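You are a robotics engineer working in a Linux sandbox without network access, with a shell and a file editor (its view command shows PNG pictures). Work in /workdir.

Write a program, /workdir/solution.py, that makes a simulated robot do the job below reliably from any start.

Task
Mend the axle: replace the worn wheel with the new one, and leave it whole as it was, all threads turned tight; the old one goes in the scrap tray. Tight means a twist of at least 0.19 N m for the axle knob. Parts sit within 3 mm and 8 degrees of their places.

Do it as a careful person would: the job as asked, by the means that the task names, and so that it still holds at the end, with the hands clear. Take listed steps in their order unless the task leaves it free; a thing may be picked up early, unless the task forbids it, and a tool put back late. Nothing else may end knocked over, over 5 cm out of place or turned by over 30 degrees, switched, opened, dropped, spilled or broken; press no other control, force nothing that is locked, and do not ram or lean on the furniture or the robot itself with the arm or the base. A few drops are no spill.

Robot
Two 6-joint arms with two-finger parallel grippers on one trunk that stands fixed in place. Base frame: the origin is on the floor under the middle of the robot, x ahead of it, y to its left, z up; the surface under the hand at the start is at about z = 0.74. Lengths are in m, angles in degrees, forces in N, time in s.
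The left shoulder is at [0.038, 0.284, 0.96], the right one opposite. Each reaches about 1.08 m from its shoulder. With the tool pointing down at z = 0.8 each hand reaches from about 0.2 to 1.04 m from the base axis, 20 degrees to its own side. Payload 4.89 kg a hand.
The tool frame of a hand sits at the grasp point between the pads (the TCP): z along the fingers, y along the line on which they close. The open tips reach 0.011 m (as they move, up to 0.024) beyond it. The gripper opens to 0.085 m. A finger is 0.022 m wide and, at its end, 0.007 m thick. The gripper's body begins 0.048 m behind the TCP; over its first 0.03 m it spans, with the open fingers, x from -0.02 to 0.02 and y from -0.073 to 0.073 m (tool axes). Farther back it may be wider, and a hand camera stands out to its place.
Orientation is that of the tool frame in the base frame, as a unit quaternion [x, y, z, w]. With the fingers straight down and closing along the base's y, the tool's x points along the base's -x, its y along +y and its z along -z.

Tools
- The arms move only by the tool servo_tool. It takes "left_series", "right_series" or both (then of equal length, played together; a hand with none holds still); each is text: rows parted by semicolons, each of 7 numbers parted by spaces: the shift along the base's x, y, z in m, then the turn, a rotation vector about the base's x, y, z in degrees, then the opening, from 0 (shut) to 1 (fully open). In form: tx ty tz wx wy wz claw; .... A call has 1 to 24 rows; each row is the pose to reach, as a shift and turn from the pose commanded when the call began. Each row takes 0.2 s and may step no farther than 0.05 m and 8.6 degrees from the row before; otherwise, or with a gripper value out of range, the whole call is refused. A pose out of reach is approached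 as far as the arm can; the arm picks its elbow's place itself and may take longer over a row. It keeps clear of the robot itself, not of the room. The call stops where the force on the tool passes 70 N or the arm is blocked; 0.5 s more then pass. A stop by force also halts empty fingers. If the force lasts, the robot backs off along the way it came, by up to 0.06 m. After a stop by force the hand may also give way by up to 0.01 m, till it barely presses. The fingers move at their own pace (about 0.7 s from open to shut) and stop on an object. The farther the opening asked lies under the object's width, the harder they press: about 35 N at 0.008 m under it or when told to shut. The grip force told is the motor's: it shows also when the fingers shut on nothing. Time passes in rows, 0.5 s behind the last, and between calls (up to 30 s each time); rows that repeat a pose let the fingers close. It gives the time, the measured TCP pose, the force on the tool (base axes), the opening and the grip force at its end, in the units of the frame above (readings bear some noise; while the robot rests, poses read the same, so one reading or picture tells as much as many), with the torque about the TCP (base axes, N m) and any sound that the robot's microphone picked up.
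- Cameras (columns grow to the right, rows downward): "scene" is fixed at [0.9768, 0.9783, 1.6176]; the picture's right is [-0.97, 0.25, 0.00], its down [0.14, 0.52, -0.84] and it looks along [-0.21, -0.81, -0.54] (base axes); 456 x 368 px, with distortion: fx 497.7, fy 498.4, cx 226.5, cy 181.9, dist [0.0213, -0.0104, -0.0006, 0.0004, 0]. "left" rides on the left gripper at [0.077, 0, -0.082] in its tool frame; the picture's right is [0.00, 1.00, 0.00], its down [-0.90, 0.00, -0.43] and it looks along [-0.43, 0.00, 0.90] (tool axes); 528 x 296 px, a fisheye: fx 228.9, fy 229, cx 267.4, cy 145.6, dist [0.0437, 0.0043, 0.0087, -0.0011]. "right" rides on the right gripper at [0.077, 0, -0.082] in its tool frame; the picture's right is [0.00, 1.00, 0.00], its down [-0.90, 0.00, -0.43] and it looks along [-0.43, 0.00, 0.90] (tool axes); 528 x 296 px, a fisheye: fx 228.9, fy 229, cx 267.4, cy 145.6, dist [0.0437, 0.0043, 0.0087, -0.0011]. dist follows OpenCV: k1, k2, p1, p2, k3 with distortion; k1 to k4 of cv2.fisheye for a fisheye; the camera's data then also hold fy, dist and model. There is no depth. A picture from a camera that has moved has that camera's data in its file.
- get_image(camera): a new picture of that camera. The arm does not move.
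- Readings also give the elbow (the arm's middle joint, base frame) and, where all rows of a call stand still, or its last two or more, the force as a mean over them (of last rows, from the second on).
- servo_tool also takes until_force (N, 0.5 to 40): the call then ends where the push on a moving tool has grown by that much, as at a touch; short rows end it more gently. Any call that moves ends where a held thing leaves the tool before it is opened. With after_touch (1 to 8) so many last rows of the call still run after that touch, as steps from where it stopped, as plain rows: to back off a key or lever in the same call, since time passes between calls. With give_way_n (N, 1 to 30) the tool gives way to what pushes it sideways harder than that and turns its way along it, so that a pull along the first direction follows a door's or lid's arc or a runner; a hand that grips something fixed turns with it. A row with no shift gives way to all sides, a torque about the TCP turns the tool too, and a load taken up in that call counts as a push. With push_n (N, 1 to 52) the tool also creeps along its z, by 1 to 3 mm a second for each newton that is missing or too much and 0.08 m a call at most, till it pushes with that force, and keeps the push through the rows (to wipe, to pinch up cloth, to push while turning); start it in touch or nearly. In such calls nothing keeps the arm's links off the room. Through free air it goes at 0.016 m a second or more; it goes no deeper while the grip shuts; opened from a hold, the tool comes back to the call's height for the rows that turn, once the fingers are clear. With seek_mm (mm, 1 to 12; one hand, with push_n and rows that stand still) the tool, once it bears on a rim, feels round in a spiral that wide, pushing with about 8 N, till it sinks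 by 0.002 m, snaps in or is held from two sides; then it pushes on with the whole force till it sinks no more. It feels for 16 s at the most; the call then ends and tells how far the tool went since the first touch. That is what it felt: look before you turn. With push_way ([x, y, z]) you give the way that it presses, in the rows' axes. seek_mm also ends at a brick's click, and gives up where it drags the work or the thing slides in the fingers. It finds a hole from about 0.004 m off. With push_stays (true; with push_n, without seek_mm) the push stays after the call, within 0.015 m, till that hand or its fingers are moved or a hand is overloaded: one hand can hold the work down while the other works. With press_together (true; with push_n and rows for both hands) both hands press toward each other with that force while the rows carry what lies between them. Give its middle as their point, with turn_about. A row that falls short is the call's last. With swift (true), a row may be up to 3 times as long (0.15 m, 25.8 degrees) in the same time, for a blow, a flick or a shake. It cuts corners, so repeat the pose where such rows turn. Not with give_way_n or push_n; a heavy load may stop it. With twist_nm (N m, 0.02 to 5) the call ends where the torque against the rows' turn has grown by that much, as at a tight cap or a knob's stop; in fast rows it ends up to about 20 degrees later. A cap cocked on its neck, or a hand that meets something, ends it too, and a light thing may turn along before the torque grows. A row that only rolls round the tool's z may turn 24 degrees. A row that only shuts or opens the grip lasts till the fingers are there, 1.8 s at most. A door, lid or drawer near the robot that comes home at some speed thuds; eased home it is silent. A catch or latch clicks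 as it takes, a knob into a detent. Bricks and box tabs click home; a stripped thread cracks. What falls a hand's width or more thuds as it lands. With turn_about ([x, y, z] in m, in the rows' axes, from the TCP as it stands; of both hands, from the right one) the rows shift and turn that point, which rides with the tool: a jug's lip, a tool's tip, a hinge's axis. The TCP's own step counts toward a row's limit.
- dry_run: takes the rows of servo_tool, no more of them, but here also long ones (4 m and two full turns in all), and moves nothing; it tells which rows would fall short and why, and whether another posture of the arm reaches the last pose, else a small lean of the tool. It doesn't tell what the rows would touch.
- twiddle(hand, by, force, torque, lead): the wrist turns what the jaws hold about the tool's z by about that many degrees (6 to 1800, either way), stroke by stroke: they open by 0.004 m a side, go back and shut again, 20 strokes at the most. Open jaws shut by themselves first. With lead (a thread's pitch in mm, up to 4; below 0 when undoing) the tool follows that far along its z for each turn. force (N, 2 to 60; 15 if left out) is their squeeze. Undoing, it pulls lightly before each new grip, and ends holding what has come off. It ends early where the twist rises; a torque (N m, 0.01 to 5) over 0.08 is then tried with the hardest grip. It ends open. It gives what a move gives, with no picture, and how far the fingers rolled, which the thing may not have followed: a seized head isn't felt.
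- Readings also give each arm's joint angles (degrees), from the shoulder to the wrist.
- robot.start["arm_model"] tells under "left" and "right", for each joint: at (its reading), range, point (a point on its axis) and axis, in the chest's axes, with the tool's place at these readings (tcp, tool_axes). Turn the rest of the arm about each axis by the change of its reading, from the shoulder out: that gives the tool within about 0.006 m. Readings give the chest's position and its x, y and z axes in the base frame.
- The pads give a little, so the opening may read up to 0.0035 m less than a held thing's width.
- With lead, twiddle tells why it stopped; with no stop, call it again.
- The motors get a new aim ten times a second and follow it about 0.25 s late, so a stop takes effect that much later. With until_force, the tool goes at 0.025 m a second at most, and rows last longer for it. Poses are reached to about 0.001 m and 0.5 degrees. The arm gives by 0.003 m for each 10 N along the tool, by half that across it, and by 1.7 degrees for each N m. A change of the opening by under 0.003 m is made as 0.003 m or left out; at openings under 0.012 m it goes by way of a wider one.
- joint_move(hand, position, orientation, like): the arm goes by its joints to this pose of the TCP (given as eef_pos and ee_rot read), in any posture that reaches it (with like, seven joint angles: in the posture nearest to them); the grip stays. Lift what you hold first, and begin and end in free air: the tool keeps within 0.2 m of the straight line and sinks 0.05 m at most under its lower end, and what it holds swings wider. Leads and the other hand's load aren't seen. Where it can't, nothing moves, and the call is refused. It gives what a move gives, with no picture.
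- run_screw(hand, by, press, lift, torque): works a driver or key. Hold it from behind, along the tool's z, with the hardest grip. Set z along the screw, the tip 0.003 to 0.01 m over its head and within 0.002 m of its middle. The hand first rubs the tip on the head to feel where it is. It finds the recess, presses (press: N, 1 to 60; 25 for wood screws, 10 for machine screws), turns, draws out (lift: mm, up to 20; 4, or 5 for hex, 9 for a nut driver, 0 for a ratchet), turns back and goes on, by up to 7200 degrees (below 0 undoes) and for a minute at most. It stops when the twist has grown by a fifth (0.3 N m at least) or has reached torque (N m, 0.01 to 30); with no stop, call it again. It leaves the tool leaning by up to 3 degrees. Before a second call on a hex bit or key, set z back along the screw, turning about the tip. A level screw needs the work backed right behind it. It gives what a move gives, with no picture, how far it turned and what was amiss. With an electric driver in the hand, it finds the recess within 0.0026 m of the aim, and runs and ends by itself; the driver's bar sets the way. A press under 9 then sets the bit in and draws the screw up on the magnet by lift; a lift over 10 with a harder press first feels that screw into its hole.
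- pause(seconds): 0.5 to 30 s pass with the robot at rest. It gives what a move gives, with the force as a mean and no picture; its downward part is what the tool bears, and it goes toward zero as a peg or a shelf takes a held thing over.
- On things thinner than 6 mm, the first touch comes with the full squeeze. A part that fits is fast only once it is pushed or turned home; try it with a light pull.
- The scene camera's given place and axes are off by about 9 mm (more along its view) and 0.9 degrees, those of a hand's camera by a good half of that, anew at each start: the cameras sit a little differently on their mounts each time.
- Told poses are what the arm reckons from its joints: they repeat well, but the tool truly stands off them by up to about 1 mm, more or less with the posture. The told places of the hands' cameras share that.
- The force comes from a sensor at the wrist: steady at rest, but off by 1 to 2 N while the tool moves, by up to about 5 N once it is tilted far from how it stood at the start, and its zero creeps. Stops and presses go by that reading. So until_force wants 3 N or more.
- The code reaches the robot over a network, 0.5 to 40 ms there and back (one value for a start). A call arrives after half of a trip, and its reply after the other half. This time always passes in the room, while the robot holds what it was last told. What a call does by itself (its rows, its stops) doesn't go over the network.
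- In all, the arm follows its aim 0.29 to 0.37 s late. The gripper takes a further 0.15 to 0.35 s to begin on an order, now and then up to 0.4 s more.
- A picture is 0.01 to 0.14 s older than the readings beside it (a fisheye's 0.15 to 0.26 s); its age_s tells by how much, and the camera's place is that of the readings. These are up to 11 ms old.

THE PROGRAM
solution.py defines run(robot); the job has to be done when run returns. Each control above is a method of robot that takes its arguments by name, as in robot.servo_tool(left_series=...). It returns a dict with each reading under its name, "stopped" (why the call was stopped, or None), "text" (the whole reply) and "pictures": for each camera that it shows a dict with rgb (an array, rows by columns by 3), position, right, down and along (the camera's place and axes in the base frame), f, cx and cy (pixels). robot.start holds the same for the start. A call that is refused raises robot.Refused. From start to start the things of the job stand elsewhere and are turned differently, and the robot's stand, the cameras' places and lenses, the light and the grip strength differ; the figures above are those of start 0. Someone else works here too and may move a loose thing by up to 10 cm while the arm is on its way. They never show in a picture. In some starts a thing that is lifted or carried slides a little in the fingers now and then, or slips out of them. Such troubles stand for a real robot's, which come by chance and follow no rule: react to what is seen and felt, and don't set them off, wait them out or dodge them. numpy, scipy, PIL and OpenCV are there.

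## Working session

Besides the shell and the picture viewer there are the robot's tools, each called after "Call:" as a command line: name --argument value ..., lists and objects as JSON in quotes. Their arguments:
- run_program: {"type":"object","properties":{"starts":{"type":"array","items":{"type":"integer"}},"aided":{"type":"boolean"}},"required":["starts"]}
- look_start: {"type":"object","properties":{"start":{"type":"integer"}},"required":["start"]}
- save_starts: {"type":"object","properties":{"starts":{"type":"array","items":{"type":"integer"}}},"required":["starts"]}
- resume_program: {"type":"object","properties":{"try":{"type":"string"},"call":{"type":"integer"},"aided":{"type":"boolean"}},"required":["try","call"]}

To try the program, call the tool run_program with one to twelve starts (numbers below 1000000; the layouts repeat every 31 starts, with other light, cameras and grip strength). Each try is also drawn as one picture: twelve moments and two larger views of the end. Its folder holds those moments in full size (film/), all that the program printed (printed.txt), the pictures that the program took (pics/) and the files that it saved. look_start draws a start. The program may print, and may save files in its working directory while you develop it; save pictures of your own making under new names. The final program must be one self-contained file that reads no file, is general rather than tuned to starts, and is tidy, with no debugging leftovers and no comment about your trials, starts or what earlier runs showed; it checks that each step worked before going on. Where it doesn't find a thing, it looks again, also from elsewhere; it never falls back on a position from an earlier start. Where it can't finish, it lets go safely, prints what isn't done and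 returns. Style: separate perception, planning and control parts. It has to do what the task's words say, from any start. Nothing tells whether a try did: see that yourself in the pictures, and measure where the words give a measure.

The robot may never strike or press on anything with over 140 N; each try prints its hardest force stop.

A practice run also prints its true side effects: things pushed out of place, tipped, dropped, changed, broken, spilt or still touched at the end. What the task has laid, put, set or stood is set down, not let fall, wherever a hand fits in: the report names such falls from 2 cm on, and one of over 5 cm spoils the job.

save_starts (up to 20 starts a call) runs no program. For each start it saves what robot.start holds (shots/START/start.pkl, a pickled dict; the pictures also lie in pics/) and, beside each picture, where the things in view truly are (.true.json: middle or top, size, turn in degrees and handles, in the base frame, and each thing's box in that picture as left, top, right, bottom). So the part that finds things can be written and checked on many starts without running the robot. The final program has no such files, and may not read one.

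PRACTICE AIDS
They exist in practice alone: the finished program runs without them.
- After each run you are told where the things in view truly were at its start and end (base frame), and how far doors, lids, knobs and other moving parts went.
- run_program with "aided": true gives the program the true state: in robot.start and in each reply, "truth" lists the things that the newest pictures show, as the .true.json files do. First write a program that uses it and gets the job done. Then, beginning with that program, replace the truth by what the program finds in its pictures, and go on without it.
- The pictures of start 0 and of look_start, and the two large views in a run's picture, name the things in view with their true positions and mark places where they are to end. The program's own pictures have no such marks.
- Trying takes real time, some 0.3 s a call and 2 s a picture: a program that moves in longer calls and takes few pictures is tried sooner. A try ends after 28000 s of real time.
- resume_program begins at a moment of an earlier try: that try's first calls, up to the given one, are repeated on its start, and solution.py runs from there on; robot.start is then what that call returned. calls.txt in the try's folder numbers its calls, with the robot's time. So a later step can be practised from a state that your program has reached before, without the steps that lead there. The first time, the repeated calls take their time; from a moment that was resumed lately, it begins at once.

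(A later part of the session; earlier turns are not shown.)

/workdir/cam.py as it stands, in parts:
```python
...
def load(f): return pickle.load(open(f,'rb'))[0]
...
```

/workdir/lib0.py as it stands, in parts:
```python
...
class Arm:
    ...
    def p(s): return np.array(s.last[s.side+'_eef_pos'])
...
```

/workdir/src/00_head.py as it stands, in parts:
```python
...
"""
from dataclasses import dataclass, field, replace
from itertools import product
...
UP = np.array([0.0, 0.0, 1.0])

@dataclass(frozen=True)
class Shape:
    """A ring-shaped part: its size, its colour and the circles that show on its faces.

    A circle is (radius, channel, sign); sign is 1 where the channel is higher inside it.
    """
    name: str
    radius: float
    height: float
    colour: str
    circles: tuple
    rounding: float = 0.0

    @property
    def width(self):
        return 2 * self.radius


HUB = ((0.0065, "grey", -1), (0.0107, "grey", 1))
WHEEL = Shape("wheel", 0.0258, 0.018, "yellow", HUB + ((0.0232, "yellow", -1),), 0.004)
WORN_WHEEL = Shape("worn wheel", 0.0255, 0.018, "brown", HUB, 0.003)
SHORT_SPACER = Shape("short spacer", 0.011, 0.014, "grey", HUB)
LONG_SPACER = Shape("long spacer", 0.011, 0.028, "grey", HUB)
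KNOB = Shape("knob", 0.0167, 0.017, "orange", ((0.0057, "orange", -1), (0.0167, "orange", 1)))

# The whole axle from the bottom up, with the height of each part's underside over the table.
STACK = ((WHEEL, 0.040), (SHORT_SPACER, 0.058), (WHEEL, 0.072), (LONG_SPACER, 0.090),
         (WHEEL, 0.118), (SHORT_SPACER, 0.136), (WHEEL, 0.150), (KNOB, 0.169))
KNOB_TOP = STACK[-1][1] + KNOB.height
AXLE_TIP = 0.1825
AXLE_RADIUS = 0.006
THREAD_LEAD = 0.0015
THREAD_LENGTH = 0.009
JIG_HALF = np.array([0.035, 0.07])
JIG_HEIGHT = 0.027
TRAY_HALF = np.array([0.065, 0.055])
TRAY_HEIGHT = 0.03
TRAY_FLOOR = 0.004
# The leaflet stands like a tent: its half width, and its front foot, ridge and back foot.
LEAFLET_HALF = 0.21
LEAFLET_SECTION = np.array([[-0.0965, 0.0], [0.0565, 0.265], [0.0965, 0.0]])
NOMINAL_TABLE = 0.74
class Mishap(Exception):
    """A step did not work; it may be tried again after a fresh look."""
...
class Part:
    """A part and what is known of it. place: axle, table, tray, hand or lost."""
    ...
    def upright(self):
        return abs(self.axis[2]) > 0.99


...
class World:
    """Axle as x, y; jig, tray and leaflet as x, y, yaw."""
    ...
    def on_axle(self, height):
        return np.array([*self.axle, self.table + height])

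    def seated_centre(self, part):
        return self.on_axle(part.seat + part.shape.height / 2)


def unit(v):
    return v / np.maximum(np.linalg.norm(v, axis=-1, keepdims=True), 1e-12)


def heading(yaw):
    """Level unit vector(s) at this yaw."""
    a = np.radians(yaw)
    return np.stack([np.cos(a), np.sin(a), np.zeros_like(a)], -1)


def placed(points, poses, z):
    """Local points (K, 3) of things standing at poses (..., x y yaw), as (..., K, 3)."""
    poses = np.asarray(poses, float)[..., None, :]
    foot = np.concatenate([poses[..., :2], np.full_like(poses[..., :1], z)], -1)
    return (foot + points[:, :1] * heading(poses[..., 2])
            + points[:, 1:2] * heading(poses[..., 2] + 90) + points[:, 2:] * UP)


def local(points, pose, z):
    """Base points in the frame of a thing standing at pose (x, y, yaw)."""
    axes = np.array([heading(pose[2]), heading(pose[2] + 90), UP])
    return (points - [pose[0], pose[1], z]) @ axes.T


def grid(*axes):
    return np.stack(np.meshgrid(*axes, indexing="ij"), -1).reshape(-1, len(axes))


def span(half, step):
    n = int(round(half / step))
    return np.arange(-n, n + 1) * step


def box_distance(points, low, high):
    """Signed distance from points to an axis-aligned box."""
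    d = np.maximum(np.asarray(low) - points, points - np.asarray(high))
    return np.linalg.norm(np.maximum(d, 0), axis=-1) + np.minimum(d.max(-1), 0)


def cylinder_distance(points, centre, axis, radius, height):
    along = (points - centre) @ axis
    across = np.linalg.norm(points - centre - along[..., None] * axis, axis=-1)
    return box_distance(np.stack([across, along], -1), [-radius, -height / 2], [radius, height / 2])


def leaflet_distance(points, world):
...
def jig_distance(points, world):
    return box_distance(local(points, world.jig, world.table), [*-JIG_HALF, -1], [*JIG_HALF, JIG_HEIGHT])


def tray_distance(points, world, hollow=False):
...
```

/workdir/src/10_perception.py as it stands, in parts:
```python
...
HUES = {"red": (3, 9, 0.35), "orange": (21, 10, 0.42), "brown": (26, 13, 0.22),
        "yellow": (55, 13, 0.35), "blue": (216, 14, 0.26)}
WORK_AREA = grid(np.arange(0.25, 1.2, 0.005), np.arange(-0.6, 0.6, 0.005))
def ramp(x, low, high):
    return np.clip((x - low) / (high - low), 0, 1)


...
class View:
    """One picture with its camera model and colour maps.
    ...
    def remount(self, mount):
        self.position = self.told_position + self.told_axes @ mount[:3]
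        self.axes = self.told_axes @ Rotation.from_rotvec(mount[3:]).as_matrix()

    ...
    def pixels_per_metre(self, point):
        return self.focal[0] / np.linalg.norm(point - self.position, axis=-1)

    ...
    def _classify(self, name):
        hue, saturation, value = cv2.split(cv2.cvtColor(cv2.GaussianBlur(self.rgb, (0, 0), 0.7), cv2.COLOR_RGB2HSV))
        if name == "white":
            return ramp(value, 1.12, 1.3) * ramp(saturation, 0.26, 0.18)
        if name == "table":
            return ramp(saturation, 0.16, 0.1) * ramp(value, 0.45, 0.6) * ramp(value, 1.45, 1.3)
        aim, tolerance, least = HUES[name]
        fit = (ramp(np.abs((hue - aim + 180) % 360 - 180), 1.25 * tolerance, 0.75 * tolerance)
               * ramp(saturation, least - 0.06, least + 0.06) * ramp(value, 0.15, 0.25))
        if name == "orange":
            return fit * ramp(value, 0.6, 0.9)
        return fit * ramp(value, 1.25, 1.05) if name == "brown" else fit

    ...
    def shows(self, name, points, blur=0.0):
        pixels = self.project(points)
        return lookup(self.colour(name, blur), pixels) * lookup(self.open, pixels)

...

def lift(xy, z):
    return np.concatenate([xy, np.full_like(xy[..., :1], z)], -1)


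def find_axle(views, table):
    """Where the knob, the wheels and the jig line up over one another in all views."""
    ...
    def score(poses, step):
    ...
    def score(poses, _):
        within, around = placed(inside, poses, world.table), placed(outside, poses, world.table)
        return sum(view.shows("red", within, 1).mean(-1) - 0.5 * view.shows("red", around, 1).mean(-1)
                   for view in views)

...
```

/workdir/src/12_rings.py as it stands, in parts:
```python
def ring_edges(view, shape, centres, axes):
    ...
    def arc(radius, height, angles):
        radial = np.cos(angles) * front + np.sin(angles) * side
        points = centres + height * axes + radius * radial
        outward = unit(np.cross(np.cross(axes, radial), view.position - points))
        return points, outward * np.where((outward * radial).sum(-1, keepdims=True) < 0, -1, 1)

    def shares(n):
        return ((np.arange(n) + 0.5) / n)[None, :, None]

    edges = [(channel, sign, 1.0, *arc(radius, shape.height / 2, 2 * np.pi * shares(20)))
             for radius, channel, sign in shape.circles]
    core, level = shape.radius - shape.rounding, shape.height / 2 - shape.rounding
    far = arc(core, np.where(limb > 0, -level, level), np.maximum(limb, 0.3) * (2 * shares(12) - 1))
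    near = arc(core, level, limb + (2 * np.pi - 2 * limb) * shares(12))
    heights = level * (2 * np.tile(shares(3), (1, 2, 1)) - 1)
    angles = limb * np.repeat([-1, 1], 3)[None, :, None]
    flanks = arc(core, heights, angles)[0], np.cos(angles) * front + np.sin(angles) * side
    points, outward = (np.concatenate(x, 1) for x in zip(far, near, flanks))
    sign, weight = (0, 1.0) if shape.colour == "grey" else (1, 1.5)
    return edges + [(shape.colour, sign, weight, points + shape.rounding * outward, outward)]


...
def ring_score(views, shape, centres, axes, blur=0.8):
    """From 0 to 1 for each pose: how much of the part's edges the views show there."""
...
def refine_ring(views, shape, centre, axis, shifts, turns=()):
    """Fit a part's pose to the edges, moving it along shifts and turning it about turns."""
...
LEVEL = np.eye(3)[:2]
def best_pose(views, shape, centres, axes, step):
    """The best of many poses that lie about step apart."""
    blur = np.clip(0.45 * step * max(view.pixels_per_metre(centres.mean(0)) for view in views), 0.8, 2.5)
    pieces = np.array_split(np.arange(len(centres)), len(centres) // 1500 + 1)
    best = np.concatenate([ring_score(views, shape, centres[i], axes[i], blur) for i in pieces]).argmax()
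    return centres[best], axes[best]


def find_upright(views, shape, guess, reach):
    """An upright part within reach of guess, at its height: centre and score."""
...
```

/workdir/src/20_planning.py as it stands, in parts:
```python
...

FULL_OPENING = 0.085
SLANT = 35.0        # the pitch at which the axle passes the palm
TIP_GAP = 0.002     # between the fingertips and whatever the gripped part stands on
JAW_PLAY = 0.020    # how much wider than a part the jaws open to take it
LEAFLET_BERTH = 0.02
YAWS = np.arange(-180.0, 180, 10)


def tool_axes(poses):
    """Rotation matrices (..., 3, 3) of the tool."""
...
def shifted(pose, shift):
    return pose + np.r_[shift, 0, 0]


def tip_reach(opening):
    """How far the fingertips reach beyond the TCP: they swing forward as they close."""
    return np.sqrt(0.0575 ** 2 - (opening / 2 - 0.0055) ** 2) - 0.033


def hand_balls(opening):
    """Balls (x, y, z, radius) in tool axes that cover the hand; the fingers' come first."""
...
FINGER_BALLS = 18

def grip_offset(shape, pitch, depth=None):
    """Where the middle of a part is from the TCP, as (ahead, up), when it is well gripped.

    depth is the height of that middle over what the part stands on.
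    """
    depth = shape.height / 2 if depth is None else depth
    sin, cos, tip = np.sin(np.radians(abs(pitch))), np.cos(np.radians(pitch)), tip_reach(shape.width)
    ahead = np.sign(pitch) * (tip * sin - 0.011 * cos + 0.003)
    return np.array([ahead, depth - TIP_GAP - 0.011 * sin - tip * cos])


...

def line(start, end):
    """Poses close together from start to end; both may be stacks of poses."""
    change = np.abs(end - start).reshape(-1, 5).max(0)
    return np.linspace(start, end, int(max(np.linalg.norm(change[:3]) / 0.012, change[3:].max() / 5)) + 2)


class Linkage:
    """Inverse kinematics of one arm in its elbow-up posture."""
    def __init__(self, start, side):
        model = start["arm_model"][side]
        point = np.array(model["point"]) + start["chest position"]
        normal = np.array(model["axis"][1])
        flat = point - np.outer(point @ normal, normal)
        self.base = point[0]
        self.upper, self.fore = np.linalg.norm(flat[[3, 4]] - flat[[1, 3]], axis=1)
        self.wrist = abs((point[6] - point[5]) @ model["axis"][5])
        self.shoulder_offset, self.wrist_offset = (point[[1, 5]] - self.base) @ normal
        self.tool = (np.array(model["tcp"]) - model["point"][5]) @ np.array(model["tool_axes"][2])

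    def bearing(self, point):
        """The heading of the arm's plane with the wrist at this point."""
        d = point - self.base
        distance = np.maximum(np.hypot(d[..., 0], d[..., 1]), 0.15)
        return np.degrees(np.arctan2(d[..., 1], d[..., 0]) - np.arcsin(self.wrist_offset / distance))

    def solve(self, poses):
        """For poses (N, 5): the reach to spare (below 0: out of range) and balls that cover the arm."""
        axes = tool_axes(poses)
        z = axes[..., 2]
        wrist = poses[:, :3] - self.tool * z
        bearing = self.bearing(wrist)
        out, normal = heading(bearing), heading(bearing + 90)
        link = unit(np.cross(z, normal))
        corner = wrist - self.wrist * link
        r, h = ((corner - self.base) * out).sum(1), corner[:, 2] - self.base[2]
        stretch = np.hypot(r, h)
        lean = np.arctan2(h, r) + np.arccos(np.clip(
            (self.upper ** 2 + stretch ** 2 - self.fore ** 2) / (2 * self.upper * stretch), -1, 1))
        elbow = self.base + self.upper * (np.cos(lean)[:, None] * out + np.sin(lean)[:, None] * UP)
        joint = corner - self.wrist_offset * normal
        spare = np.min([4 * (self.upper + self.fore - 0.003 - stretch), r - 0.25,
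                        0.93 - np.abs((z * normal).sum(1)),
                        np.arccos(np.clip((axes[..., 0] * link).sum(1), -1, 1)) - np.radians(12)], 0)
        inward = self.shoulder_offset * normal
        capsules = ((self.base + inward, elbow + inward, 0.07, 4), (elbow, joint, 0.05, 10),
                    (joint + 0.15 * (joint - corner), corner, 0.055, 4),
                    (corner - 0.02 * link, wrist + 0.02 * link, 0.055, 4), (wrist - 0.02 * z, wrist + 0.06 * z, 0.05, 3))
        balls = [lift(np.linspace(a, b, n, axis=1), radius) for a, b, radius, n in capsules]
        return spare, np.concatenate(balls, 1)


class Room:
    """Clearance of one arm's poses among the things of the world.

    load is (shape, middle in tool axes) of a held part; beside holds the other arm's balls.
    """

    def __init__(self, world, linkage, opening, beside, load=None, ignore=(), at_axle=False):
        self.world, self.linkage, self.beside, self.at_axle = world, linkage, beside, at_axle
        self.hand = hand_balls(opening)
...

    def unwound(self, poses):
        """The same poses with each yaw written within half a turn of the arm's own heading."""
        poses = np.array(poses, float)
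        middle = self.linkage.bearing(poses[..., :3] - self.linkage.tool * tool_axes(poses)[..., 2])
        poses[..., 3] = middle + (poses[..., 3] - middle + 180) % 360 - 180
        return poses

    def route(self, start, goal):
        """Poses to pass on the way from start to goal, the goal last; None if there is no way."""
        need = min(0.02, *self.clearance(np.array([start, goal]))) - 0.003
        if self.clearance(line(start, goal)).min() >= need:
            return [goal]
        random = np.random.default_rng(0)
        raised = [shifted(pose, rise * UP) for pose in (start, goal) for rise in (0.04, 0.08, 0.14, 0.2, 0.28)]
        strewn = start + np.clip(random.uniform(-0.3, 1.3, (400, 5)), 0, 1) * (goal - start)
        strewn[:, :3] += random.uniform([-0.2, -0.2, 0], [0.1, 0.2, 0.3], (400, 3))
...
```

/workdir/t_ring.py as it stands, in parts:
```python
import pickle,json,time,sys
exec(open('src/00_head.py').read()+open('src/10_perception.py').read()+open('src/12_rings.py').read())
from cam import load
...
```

View /workdir/v/a.png

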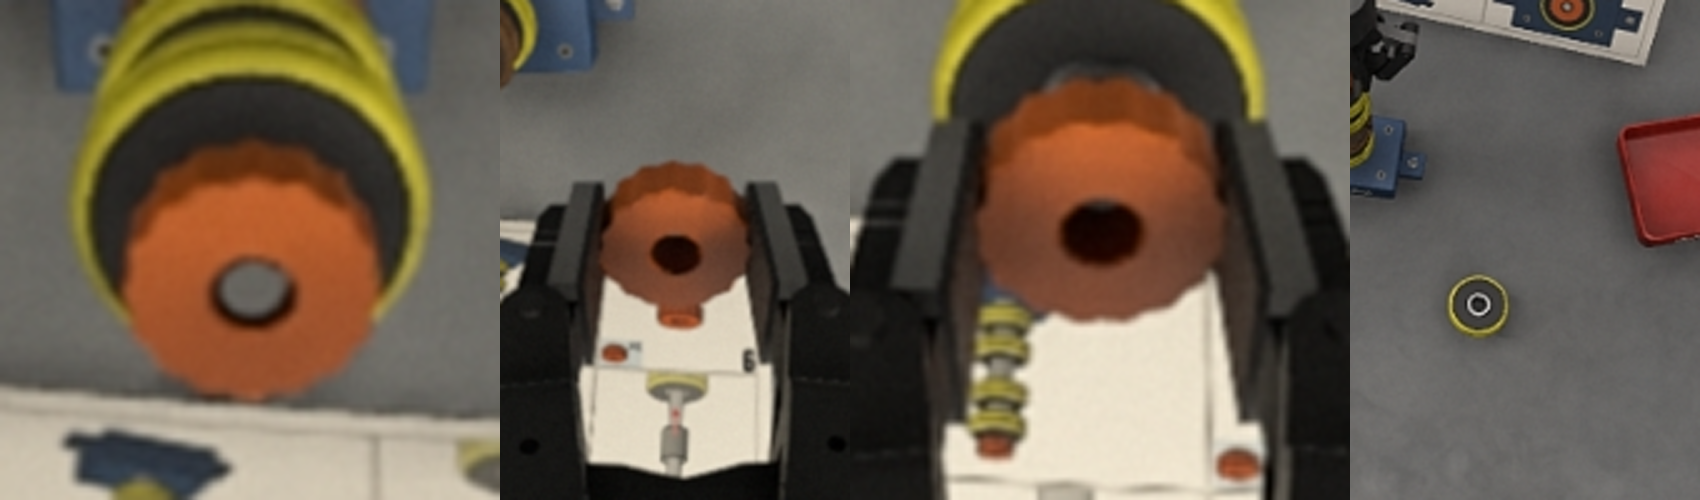

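View /workdir/runs/009_start5/film.png

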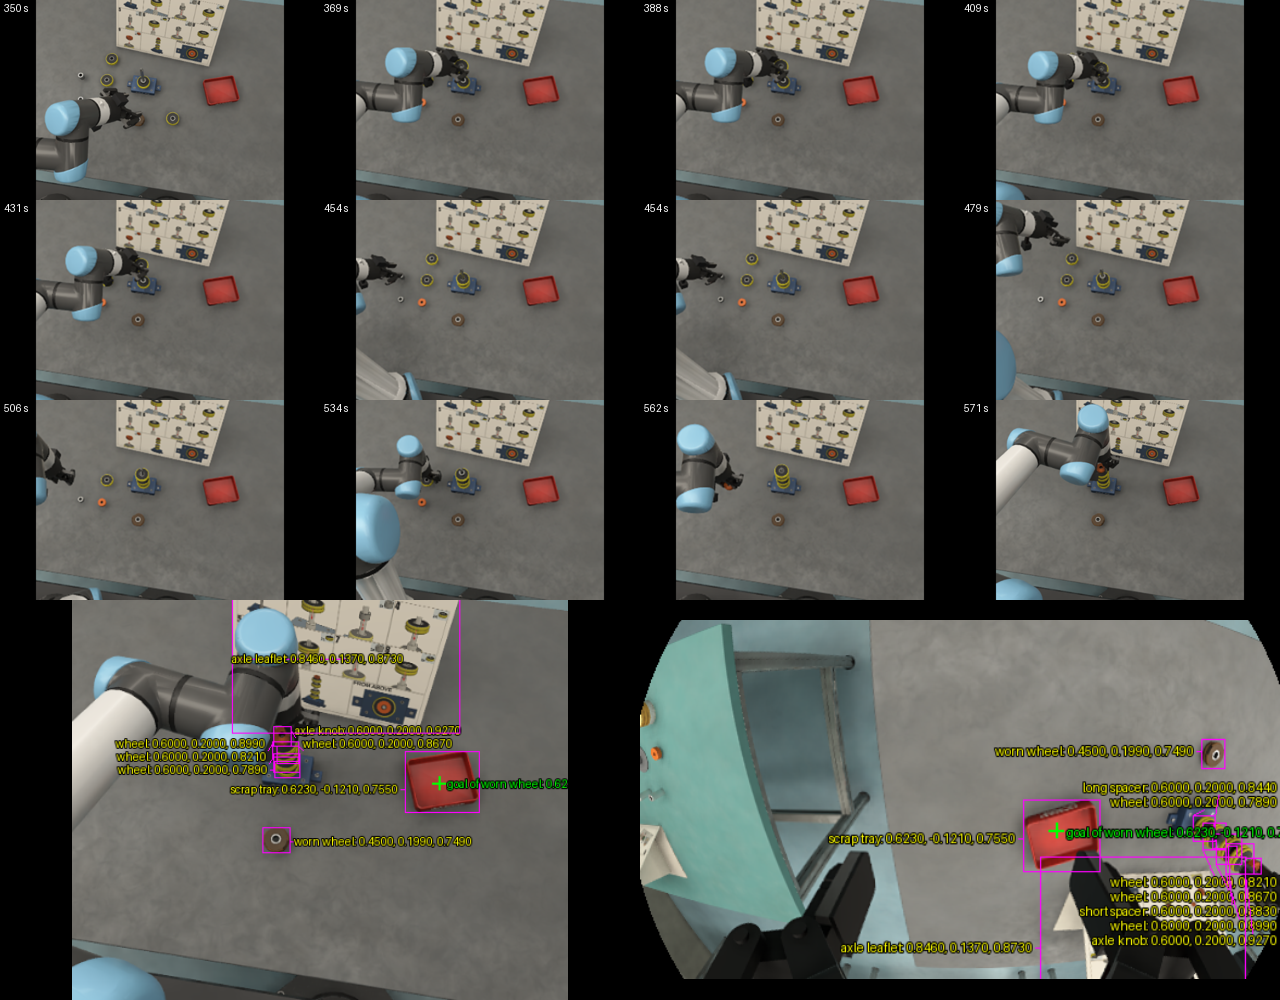

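```bash
cd /workdir && python3 - <<'E'
s=open('src/00_head.py').read()
s=s.replace('''    A circle is (radius, channel, sign); sign is 1 where the channel is higher inside it.
    """''','''    A circle is (radius, channel, sign); sign is 1 where the channel is higher inside it.
    boss is the height of a narrower foot under the part's body.
    """''')
s=s.replace('''    rounding: float = 0.0

''','''    rounding: float = 0.0
    boss: float = 0.0

''')
s=s.replace('''(0.0167, "orange", 1)))''','''(0.0167, "orange", 1)), boss=0.004)''')
s=s.replace('''    def seated_centre(self, part):
        return self.on_axle(part.seat + part.shape.height / 2)
''','''    def seated_centre(self, part):
        """Where a part comes to rest when it is put on the axle; the knob rests on its thread."""
        return self.on_axle(part.seat + part.shape.height / 2 + (THREAD_LENGTH if part.shape is KNOB else 0))

    def loose_parts(self, but=None):
        return [part for part in self.parts if part.place in ("table", "tray") and part is not but]

    def in_tray(self, points):
        return (np.abs(local(points, self.tray, self.table)[..., :2]) < TRAY_HALF).all(-1)

    def ground(self, point):
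        """The height of the table, the jig or the tray's floor under a point."""
        if jig_distance(lift(point[:2], self.table), self) < -0.004:
            return self.table + JIG_HEIGHT
        return self.table + (TRAY_FLOOR if self.tray is not None and self.in_tray(point) else 0)
''')
s=s.replace('''def placed(points''','''def lift(xy, z):
    return np.concatenate([xy, np.full_like(xy[..., :1], z)], -1)


def placed(points''')
s=s.replace('''def cylinder_distance(''','''def middle_height(shape, axis):
    """How high a part's middle is over its lowest point."""
    return shape.height / 2 * np.abs(axis[..., 2]) + shape.radius * np.hypot(axis[..., 0], axis[..., 1])


def cylinder_distance(''')
s+='''def in_sight(eyes, points, world):
    """Whether neither the leaflet nor the axle's stack stands between eyes and points."""
    rays = np.linspace(*np.broadcast_arrays(points, eyes), 60)[1:]
    gaps = cylinder_distance(rays, world.on_axle(AXLE_TIP / 2), UP, WHEEL.radius, AXLE_TIP - 0.01)
    gaps = np.where(np.linalg.norm(points[..., :2] - world.axle, axis=-1) < AXLE_RADIUS, 1, gaps)
    if world.leaflet is not None:
        gaps = np.minimum(gaps, leaflet_distance(rays, world))
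    return gaps.min(0) > 0.003


'''
open('src/00_head.py','w').write(s)

s=open('src/10_perception.py').read()
s=s.replace('''def lift(xy, z):
    return np.concatenate([xy, np.full_like(xy[..., :1], z)], -1)


''','')
s=s.replace('''        aim, tolerance, least = HUES[name]
''','''        if name == "grey":
            around = cv2.medianBlur(np.clip(128 * value, 0, 255).astype(np.uint8), 41) / 128
            return ramp(np.abs(value - around), 0.1, 0.25) * ramp(saturation, 0.3, 0.2)
        aim, tolerance, least = HUES[name]
''')
open('src/10_perception.py','w').write(s)

s=open('src/12_rings.py').read()
s=s.replace('''    far = arc(core, np.where(limb > 0, -level, level), np.maximum''','''    far = arc(core, np.where(limb > 0, shape.boss - level, level), np.maximum''')
s=s.replace('''    heights = level * (2 * np.tile(shares(3), (1, 2, 1)) - 1)
''','''    heights = level - (2 * level - shape.boss) * np.tile(shares(3), (1, 2, 1))
''')
s=s.rstrip('\n')+'\n\n\n'
open('src/12_rings.py','w').write(s)
E
cat > src/14_parts.py <<'E'
SURE = 0.45         # a ring score from which on a part counts as seen


def find_any_way_up(views, shape, guess, reach, world):
    """A part within reach of guess, standing or lying on the ground there: centre, axis and score."""
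    spots = guess + lift(grid(span(reach, 0.002), span(reach, 0.002)), 0)
    fits = []
    for axes in (UP[None], heading(np.arange(0.0, 180, 15))):
        centres = np.repeat(spots, len(axes), 0)
        centres[:, 2] = world.ground(guess) + middle_height(shape, axes[0])
        centre, axis = best_pose(views, shape, centres, np.tile(axes, (len(spots), 1)), 0.002)
        centre, axis = refine_ring(views, shape, centre, axis, LEVEL, UP)
        fits.append((centre, axis, ring_score(views, shape, centre[None], axis[None])[0]))
    return max(fits, key=lambda fit: fit[2])


def find_held(view, shape, centre, axis, across):
    """A part between jaws that close along across: centre, axis and score."""
    plane = np.array([np.cross(across, axis), axis])
    poses = grid(span(0.012, 0.002), span(0.014, 0.002), np.radians(span(24, 8)))
    centres, axes = centre + poses[:, :2] @ plane, Rotation.from_rotvec(poses[:, 2:] * across).apply(axis)
    fits = [refine_ring([view], shape, *pose, plane, across)
            for pose in ((centre, axis), best_pose([view], shape, centres, axes, 0.002))]
    scores = ring_score([view], shape, *map(np.array, zip(*fits)))
    best = int(scores[1] > scores[0] + 0.03)
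    return *fits[best], scores[best]


def stray_spots(view, world, part):
    """Places at which a view shows a spot of the part's colour that no known thing explains."""
    shape, ball = part.shape, np.hypot(part.shape.radius, part.shape.height / 2)
    points = lift(WORK_AREA, world.table + shape.height / 2)
    blur = min(0.7 * ball * view.pixels_per_metre(world.on_axle(0)), 12)
    value = view.shows(shape.colour, points, blur)
    for other in world.loose_parts(but=part):
        value[np.linalg.norm(points - other.centre, axis=1) < other.shape.radius + 0.6 * shape.radius] = 0
    image = value.reshape(len(np.unique(WORK_AREA[:, 0])), -1)
    peaks = np.flatnonzero((image == cv2.dilate(image, np.ones((9, 9)))).ravel() & (value > 0.08))
    peaks = peaks[in_sight(view.position, points[peaks], world)]
    around = points[peaks, None] + (ball + 0.012) * heading(np.arange(0.0, 360, 30))
    alone = view.shows("table", around).mean(1) + view.shows("red", around).mean(1)
    return points[peaks[np.argsort(-alone * np.sqrt(value[peaks]))[:5]]]


def find_strays(view, world, part):
    """What may be the part, the likeliest first: centre, axis and score."""
    fits = [find_any_way_up([view], part.shape, spot, 0.012, world) for spot in stray_spots(view, world, part)]
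    return sorted((fit for fit in fits if fit[2] > 0.6 * SURE), key=lambda fit: -fit[2])


def wear(views, world, part):
    """How much more brown than yellow the views show on the rim of a wheel on the axle."""
    total = 0
    for view in views:
        toward = view.position - part.centre
        rim = part.centre + part.shape.radius * heading(np.degrees(np.arctan2(toward[1], toward[0])) + span(40, 10))
        total += np.mean(view.shows("brown", rim) - view.shows("yellow", rim)) * np.hypot(*unit(toward)[:2])
    return total


def bare_table(views, world):
    """Points of the table near the axle around which some view shows nothing but table."""
    spots = world.on_axle(0) + lift(grid(span(0.45, 0.025), span(0.45, 0.025)), 0)
    disc = np.vstack([radius * heading(np.arange(0.0, 360, 30)) for radius in (0.02, 0.045, 0.07)])
    shown = np.max([view.shows("table", spots[:, None] + disc, 1) for view in views], 0)
    return spots[(shown > 0.6).all(1) & (np.linalg.norm(spots[:, :2] - world.axle, axis=1) > 0.125)]


# What may be amiss before a camera is calibrated: the place of a point whose height is
# known, the mount's shift and the mount's turn; and how well one view places that point.
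SPREADS = np.array([0.02, 0.02, 0.0007, 0.004, 0.004, 0.005, 0.007, 0.007, 0.007])
SIGHT_NOISE = 0.0004


def sight_rows(axes, seen):
    """How a point, seen at this place in a camera's axes, moves across the line of sight with the SPREADS."""
    across = np.eye(3) - np.outer(seen, seen) / (seen @ seen)
    return across, across @ np.c_[axes.T, -np.eye(3), np.cross(np.eye(3), seen)] * SPREADS / SIGHT_NOISE


def calibrate(views, shape, centre):
    """From one camera's views of an upright part: the camera's mount, the part's centre and the worst miss."""
    top = shape.height / 2 * UP
    rows, misses = [np.eye(9)], [np.zeros(9)]
    for view in views:
        view.remount(np.zeros(6))
        found, _ = find_upright([view], shape, centre, 0.018)
        found, _ = refine_ring([view], shape, found, UP, np.eye(3))
        if ring_score([view], shape, found[None], UP[None])[0] > SURE:
            across, row = sight_rows(view.axes, (found + top - view.position) @ view.axes)
            rows.append(row)
            misses.append(across @ ((found - centre) @ view.axes) / SIGHT_NOISE)
    if len(rows) < 5:
        raise Mishap(f"the {shape.name} shows in too few pictures")
    rows, misses = np.vstack(rows), np.concatenate(misses)
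    amiss = np.linalg.lstsq(rows, misses, rcond=None)[0]
    worst = SIGHT_NOISE * np.abs(rows @ amiss - misses)[9:].max()
    return (amiss * SPREADS)[3:], centre + (amiss * SPREADS)[:3], worst


E
python3 - <<'E'
s=open('/workdir/src/20_planning.py').read()
a=s.index('def grip_offset'); b=s.index('def line(')
s=s[:a]+'''def fingertip_drop(shape, pitch):
    """How far under the TCP the lowest corner of the fingertips is when they grip a part."""
    return FINGER_HALF * abs(np.sin(np.radians(pitch))) + tip_reach(shape.width) * np.cos(np.radians(pitch))


def good_grip(shape, pitch):
    """Where the middle of an upright part lies in tool axes when it is well gripped at this pitch."""
    sin, cos = np.sin(np.radians(abs(pitch))), np.cos(np.radians(pitch))
    ahead = np.sign(pitch) * (tip_reach(shape.width) * sin - FINGER_HALF * cos + 0.003)
    up = shape.height / 2 - TIP_GAP - fingertip_drop(shape, pitch)
    return np.array([ahead, 0, up]) @ tool_axes([0, 0, 0, 0, pitch])


def poses_around(point, inside, yaws, pitch):
    """For each yaw, the pose at which a point lies at inside, in tool axes."""
    poses = grid([0.0], [0.0], [0.0], np.atleast_1d(yaws), [pitch])
    poses[:, :3] = point - tool_axes(poses) @ inside
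    return poses


'''+s[b:]
s=s.replace('''FULL_OPENING = 0.085
''','''FULL_OPENING = 0.085
FINGER_HALF = 0.011
CAMERA = np.array([0.077, 0, -0.082])
''')
s=s.replace('''    def solve(self, poses):''','''    def unwound(self, poses):
        """The same poses with each yaw written within half a turn of the arm's own heading."""
        poses = np.array(poses, float)
        middle = self.bearing(poses[..., :3] - self.tool * tool_axes(poses)[..., 2])
        poses[..., 3] = middle + (poses[..., 3] - middle + 180) % 360 - 180
        return poses

    def balls(self, poses, hand):
        """For poses (N, 5): the reach to spare and the balls of the hand and the arm."""
        centres = poses[:, None, :3] + np.einsum("nij,kj->nki", tool_axes(poses), hand[:, :3])
        radii = np.broadcast_to(hand[:, 3:], centres[..., :1].shape)
        spare, arm = self._solve(poses)
        return spare, np.concatenate([np.concatenate([centres, radii], -1), arm], 1)

    def _solve(self, poses):''')
s=s.replace('''        """For poses (N, 5): the reach to spare (below 0: out of range) and balls that cover the arm."""
''','')
s=s.replace('''        self.base = point[0]
''','''        self.base = point[0]
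        self.home = np.array([0.45, 1.3 * self.base[1], NOMINAL_TABLE + 0.41, 0, 0])
''')
a=s.index('class Room:')
s=s[:a]+'''@dataclass
class Hold:
    """A part in the jaws: its middle in tool axes and the pitch at which it stands upright."""
    part: Part
    middle: np.ndarray
    pitch: float

    def centre(self, pose):
        return pose[:3] + tool_axes(pose) @ self.middle

    def axis(self, pose):
        return tool_axes(pose) @ tool_axes([0, 0, 0, 0, self.pitch])[2]


class Room:
    """Clearance of one arm's poses among the things of the world.

    beside holds the other arm's balls. hold is a part that is carried; target is a part that
    the hand is meant to touch, and at_axle says that it is meant to straddle the axle.
    """

    def __init__(self, world, linkage, beside, opening, hold=None, target=None, at_axle=False):
        self.world, self.linkage, self.at_axle = world, linkage, at_axle
        self.beside = beside[beside[:, 3] > 0.02]
        self.hand = hand_balls(opening)
        if hold is not None:
            shape = hold.part.shape
            self.hand = np.vstack([self.hand, np.r_[hold.middle, np.hypot(shape.radius, shape.height / 2)]])
        self.parts = world.loose_parts(but=target) + [p for p in world.parts if p.place == "axle" and not at_axle]

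    def clearance(self, poses):
        """The least gap or reach to spare at each pose (..., 5)."""
        world = self.world
        spare, balls = self.linkage.balls(poses.reshape(-1, 5), self.hand)
        points, radii = balls[..., :3], balls[..., 3]
        over_table = points[..., 2] - world.table
        over_table[:, :FINGER_BALLS] += 0.03
        gaps = [over_table, jig_distance(points, world)]
        if world.leaflet is not None:
            gaps.append(leaflet_distance(points, world) - LEAFLET_BERTH)
        if world.tray is not None:
            gaps.append(tray_distance(points, world, hollow=True))
        if not self.at_axle:
            gaps.append(cylinder_distance(points, world.on_axle(AXLE_TIP / 2), UP, AXLE_RADIUS, AXLE_TIP))
        gaps += [cylinder_distance(points, p.centre, p.axis, p.shape.radius, p.shape.height) for p in self.parts]
        near = box_distance(self.beside[:, :3], points.min((0, 1)), points.max((0, 1))) < 0.25
        gaps += [np.linalg.norm(points - ball[:3], axis=-1) - ball[3] - 0.02 for ball in self.beside[near]]
        return np.minimum(spare, (np.min(gaps, 0) - radii).min(1)).reshape(poses.shape[:-1])

    def best(self, poses, rise, least):
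        """Of poses that are reached straight down from rise above, the best one and its clearance."""
        poses = self.linkage.unwound(poses)
        poses = poses[self.clearance(poses) >= least]
        if not len(poses):
            return None, -1.0
        gaps = self.clearance(line(poses, shifted(poses, rise * UP))).min(0)
        wrung = np.abs(poses[:, 3] - self.linkage.bearing(poses[:, :3]))
        best = (np.minimum(gaps, AMPLE) - 1e-5 * wrung).argmax()
        return (poses[best], gaps[best]) if gaps[best] >= least else (None, -1.0)

    def route(self, start, goal):
        """Poses to pass on the way from start to goal, the goal last; None if there is no way."""
        ends = np.array([start, goal])
        tight = self.clearance(ends) - 0.003

        def slack(poses):
            away = np.linalg.norm(poses[:, None, :3] - ends[:, :3], axis=-1)
            return self.clearance(poses) - np.minimum((tight + 0.15 * away).min(1), AMPLE)

        if slack(line(start, goal)).min() >= 0:
            return [goal]
        random = np.random.default_rng(0)
        raised = [shifted(pose, rise * UP) for pose in ends for rise in (0.04, 0.08, 0.14, 0.2, 0.28)]
        strewn = start + np.clip(random.uniform(-0.3, 1.3, (600, 5)), 0, 1) * (goal - start)
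        strewn += random.uniform([-0.2, -0.2, 0, -30, 0], [0.1, 0.2, 0.3, 30, 0], (600, 5))
        nodes = np.vstack([raised, strewn])
        nodes = np.vstack([ends, nodes[slack(nodes) >= 0][:150]])
        cost = np.linalg.norm((nodes[:, None] - nodes) * [1, 1, 1, 0.001, 0.001], axis=-1) + 0.08
        free = set()
        for _ in range(1500):
            length, previous = dijkstra(cost, indices=1, return_predecessors=True)
            if not np.isfinite(length[0]):
                break
            chain = [0]
            while chain[-1] != 1:
                chain.append(previous[chain[-1]])
            for a, b in zip(chain, chain[1:]):
                if (a, b) not in free and slack(line(nodes[a], nodes[b])).min() < 0:
                    cost[a, b] = cost[b, a] = np.inf
                    break
                free.add((a, b))
            else:
                return list(nodes[chain[1:]])
        return None


'''
s=s.replace('''LEAFLET_BERTH = 0.02
''','''LEAFLET_BERTH = 0.02
AMPLE = 0.022       # a clearance beyond which more is no better
HOVER = 0.05        # from how high over a grip the hand comes straight down
''')
s=s.replace('YAWS = np.arange(-180.0, 180, 10)','YAWS = np.arange(-180.0, 180, 7.5)')
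open('/workdir/src/20_planning.py','w').write(s)
E
cat > src/22_moves.py <<'E'
@dataclass
class Move:
    """One arm grips a part at pose and takes it to place; spot is where, if that is the table."""
    side: str
    pose: np.ndarray
    hold: Hold
    clearance: float
    place: str = None
    spot: np.ndarray = None


class Planner:
    """Chooses arms, grips, viewpoints and resting places. The arm that is not at work is at home."""

    def __init__(self, world, start):
        self.world = world
        self.linkages = {side: Linkage(start, side) for side in ("left", "right")}
        self.sides = list(self.linkages)    # the arm that works at the axle comes first
        self.spots = np.empty((0, 3))

    def other(self, side):
        return self.sides[1 - self.sides.index(side)]

    def room(self, side, opening, other_pose=None, **options):
        other = self.linkages[self.other(side)]
        other_pose = other.home if other_pose is None else other_pose
        beside = other.balls(other_pose[None], hand_balls(FULL_OPENING))[1][0]
        return Room(self.world, self.linkages[side], beside, opening, **options)

    def choose_main_arm(self):
        """Put the arm first that can reach down the axle from the most sides."""
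        def ways(side):
            poses = poses_around(self.world.on_axle(0.08), good_grip(WHEEL, SLANT), YAWS, SLANT)
            room = self.room(side, FULL_OPENING, at_axle=True)
            return np.sum(room.clearance(line(poses, shifted(poses, 0.14 * UP))).min(0) > 0.01)

        self.sides.sort(key=lambda side: -ways(side) - (self.linkages[side].base[1] * self.world.axle[1] > 0) * 4)

    def rise(self, place, centre, shape):
        """How far over its grip the hand is clear of a part's place."""
        if place == "axle":
            return self.world.table + AXLE_TIP + 0.035 - (centre[2] - shape.height / 2)
        return HOVER + (0.02 if place == "tray" else 0)

    @staticmethod
    def axle_pitches(part):
        if part.shape is KNOB:
            return (0.0,)
        return (0.0, SLANT) if AXLE_TIP - part.seat < 0.05 else (SLANT,)

    def grip(self, side, part, pitch, yaws=None):
        """The best grip after which the part is upright at this pitch, or None."""
        shape, lean = part.shape, 0.0
        if not part.upright:
            axis = part.axis * (1 if part.axis[2] >= 0 else -1)
            lean = np.degrees(np.arccos(axis[2])) * (1 if pitch > 0 else -1)
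            yaws = np.degrees(np.arctan2(axis[1], axis[0])) + (0 if pitch > 0 else 180)
            if axis[2] < 0.1:
                yaws = [yaws, yaws + 180]
        poses = poses_around(part.centre, good_grip(shape, pitch), YAWS if yaws is None else yaws, pitch - lean)
        lowest = part.centre[2] - middle_height(shape, part.axis) + TIP_GAP + fingertip_drop(shape, pitch - lean)
        poses[:, 2] = np.maximum(poses[:, 2], lowest)
        room = self.room(side, shape.width + JAW_PLAY, target=part, at_axle=part.place == "axle")
        pose, clearance = room.best(poses, self.rise(part.place, part.centre, shape), -0.002)
        if pose is None:
            return None
        return Move(side, pose, Hold(part, (part.centre - pose[:3]) @ tool_axes(pose), pitch), clearance)

    def grips(self, part):
        """The ways to take a part, the preferred first."""
        if part.place == "axle":
            options = product(self.sides[:1], self.axle_pitches(part))
        else:
            options = product(self.sides, (0.0, SLANT, 20.0, 45.0, -SLANT) if part.upright else (SLANT, 45.0, -45.0, -55.0))
        moves = filter(None, (self.grip(side, part, pitch) for side, pitch in options))
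        return sorted(moves, key=lambda move: move.clearance < 0.008)

    def release(self, side, hold, place, spot=None):
        """The pose at which a held part comes to rest at its place, or None."""
        world, shape = self.world, hold.part.shape
        if place == "axle":
            centres = [world.seated_centre(hold.part)]
        elif place == "tray":
            centres = placed(grid([0, -0.02, 0.02], [0, -0.012, 0.012], [shape.height / 2]),
                             world.tray, world.table + TRAY_FLOOR)
        else:
            centres = [spot + shape.height / 2 * UP]
        room = self.room(side, shape.width + self.release_play(place), target=hold.part, at_axle=place == "axle")
        poses = np.vstack([poses_around(centre, hold.middle, YAWS, hold.pitch) for centre in centres])
        return room.best(poses, self.rise(place, centres[0], shape), 0.002 if place == "tray" else 0.008)[0]

    @staticmethod
    def release_play(place):
        return 0.007 if place == "tray" else JAW_PLAY

    def direct_move(self, grips, goal):
        for move in grips:
            if goal == "axle" and (move.side != self.sides[0] or move.hold.pitch not in self.axle_pitches(move.hold.part)):
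                continue
            if self.release(move.side, move.hold, goal) is not None:
                return replace(move, place=goal)
        return None

    def resting_spot(self, side, hold, goal):
        """A free spot of the table that this arm reaches and from which the part can go on to goal."""
        world, spots = self.world, self.spots
        room = np.min([np.linalg.norm(spots[:, :2] - part.centre[:2], axis=1) - part.shape.radius
                       for part in world.loose_parts(but=hold.part)] + [np.ones(len(spots))], 0)
        room = np.min([room, tray_distance(spots, world), jig_distance(spots, world)], 0)
        if world.leaflet is not None:
            room = np.minimum(room, leaflet_distance(spots, world))
        aim = world.axle if goal == "axle" else (world.axle + world.tray[:2]) / 2
        stretch = np.linalg.norm(spots[:, :2] - self.linkages[side].base[:2], axis=1)
        cost = np.linalg.norm(spots[:, :2] - aim, axis=1) + 3 * np.maximum(0.085 - room, 0) + np.maximum(stretch - 0.72, 0)
        for index in np.argsort(cost):
            if room[index] < 0.05 or self.release(side, hold, "table", spots[index]) is None:
                continue
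            rested = replace(hold.part, place="table", axis=UP, centre=spots[index] + hold.part.shape.height / 2 * UP)
            others = [part for part in world.parts if part is not hold.part]
            outlook = copy(self)
            outlook.world = replace(world, parts=others + [rested])
            if outlook.direct_move([move for move in outlook.grips(rested) if move.clearance > 0.012], goal):
                return spots[index]
        return None

    def next_move(self, part, goal):
        """The move that takes a part to goal, or else to a spot of the table on its way there."""
        grips = self.grips(part)
        move = None if goal == "table" else self.direct_move(grips, goal)
        if move is not None:
            return move
        for move in grips:
            spot = self.resting_spot(move.side, move.hold, "axle" if goal == "table" else goal)
            if spot is not None:
                return replace(move, place="table", spot=spot)
        raise Mishap(f"no arm has a way to move the {part.shape.name}")

    def viewpoints(self, side, point, insides, pitches, least, hold=None):
        """Free poses from which the hand's camera sees a point, having it at one of insides in tool axes."""
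        poses = np.vstack([poses_around(point, np.array(inside), YAWS[::2], pitch)
                           for inside, pitch in product(insides, pitches)])
        poses = self.linkages[side].unwound(poses)
        poses = poses[self.room(side, FULL_OPENING, hold=hold).clearance(poses) > least]
        return poses[in_sight(poses[:, :3] + tool_axes(poses) @ CAMERA, point, self.world)]

    def calibration_poses(self, side, point, count):
        """The viewpoints of a point that together tell the most about the camera's mount."""
        poses = self.viewpoints(side, point, ((0, 0, 0.065), (0.04, 0.06, 0.15), (0.04, -0.06, 0.15)), (0, 30), 0.03)
        if len(poses) < count:
            raise Mishap("there is no room to look from several sides")
        rows = [sight_rows(axes, (point - pose[:3]) @ axes - CAMERA)[1] for pose, axes in zip(poses, tool_axes(poses))]
        gains = np.einsum("nki,nkj->nij", rows, rows)
        known, chosen = np.eye(9), []
        for _ in range(count):
            chosen.append(np.linalg.slogdet(known + gains)[1].argmax())
            known = known + gains[chosen[-1]]
        return sorted(poses[chosen], key=lambda pose: pose[3])

    def stroke(self, side, pose):
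        """The least and the greatest yaw of the longest free roll at a pose over the knob."""
        yaws = self.linkages[side].bearing(pose[:3]) + span(160, 5)
        room = self.room(side, KNOB.width + JAW_PLAY, at_axle=True)
        free = room.clearance(grid(*pose[:3, None], yaws, [0.0])) > 0.012
        runs = np.split(np.arange(len(yaws)), np.flatnonzero(np.diff(free)) + 1)
        run = max(runs, key=lambda indices: free[indices].sum())
        if free[run].sum() < 8:
            raise Mishap("there is no room to turn the knob")
        return yaws[run[0]], yaws[run[-1]]


E
sed -i 's/^from dataclasses import/from copy import copy\nfrom dataclasses import/' src/00_head.py
cat > t_plan.py <<'E'
import pickle,glob,time,sys
exec(''.join(open(f).read() for f in sorted(glob.glob('src/[012]*.py'))))
Ls=pickle.load(open('layouts.pkl','rb'))
def world(l):
    w=World(axle=np.array(l['axle']),jig=np.r_[l['axle'],0],tray=np.array(l['tray']),leaflet=np.array(l['leaflet']))
    w.parts=[Part(s,z,'axle',w.on_axle(z+s.height/2)) for s,z in STACK]+[Part(WHEEL,0.072,'table',np.array(l['wheel']))]
    return w
for i in (map(int,sys.argv[1:]) if sys.argv[1:] else Ls):
    s=pickle.load(open(f'shots/{i}/start.pkl','rb')); w=world(Ls[i]); P=Planner(w,s); t0=time.time()
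    P.choose_main_arm(); P.spots=bare_table([View(p) for p in s['pictures'].values()],w)
    pose={sd:P.linkages[sd].home for sd in P.sides}; out=[P.sides[0][0],len(P.spots),'%d'%np.diff(P.stroke(P.sides[0],np.r_[w.on_axle(.195),0,0]))[0]]
    def go(sd,goal,**kw):
        r=P.room(sd,**kw).route(pose[sd],goal); pose[sd]=goal
        return 'X' if r is None else str(len(r))
    out.append(''.join(go(P.sides[0],p,opening=.085) for p in P.calibration_poses(P.sides[0],w.on_axle(KNOB_TOP),6)))
    ps=w.parts; last=P.sides[0]
    for part,goal in [(p,'table') for p in ps[7:2:-1]]+[(ps[2],'tray'),(ps[8],'axle')]+[(p,'axle') for p in ps[3:8]]:
        while part.place!=goal:
            try: m=P.next_move(part,goal)
            except Mishap as e: out.append('FAIL '+str(e)); part.place=goal; break
            sh=part.shape; a=''
            if m.side!=last: a=go(last,P.linkages[last].home,opening=.085); last=m.side
            a+=go(m.side,shifted(m.pose,P.rise(part.place,part.centre,sh)*UP),opening=sh.width+.02)
            part.place='hand'; r=P.release(m.side,m.hold,m.place,m.spot); c=m.hold.centre(r)
            a+=go(m.side,shifted(r,P.rise(m.place,c,sh)*UP),opening=sh.width,hold=m.hold)
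            part.place=m.place; part.centre=c
            out.append('%s%d%s:%d/%s'%(m.side[0],m.hold.pitch,m.place[:2],m.clearance*1000,a))
    print(i,*out,'%.0fs'%(time.time()-t0),flush=True)
E
python3 t_plan.py
```

```text
Traceback (most recent call last):
  File "/workdir/t_plan.py", line 10, in <module>
    P.choose_main_arm(); P.spots=bare_table([View(p) for p in s['pictures'].values()],w)
    ~~~~~~~~~~~~~~~~~^^
  File "<string>", line 918, in choose_main_arm
  File "<string>", line 918, in <lambda>
  File "<string>", line 915, in ways
  File "<string>", line 906, in room
  File "<string>", line 903, in other
ValueError: 'left' is not in list
```

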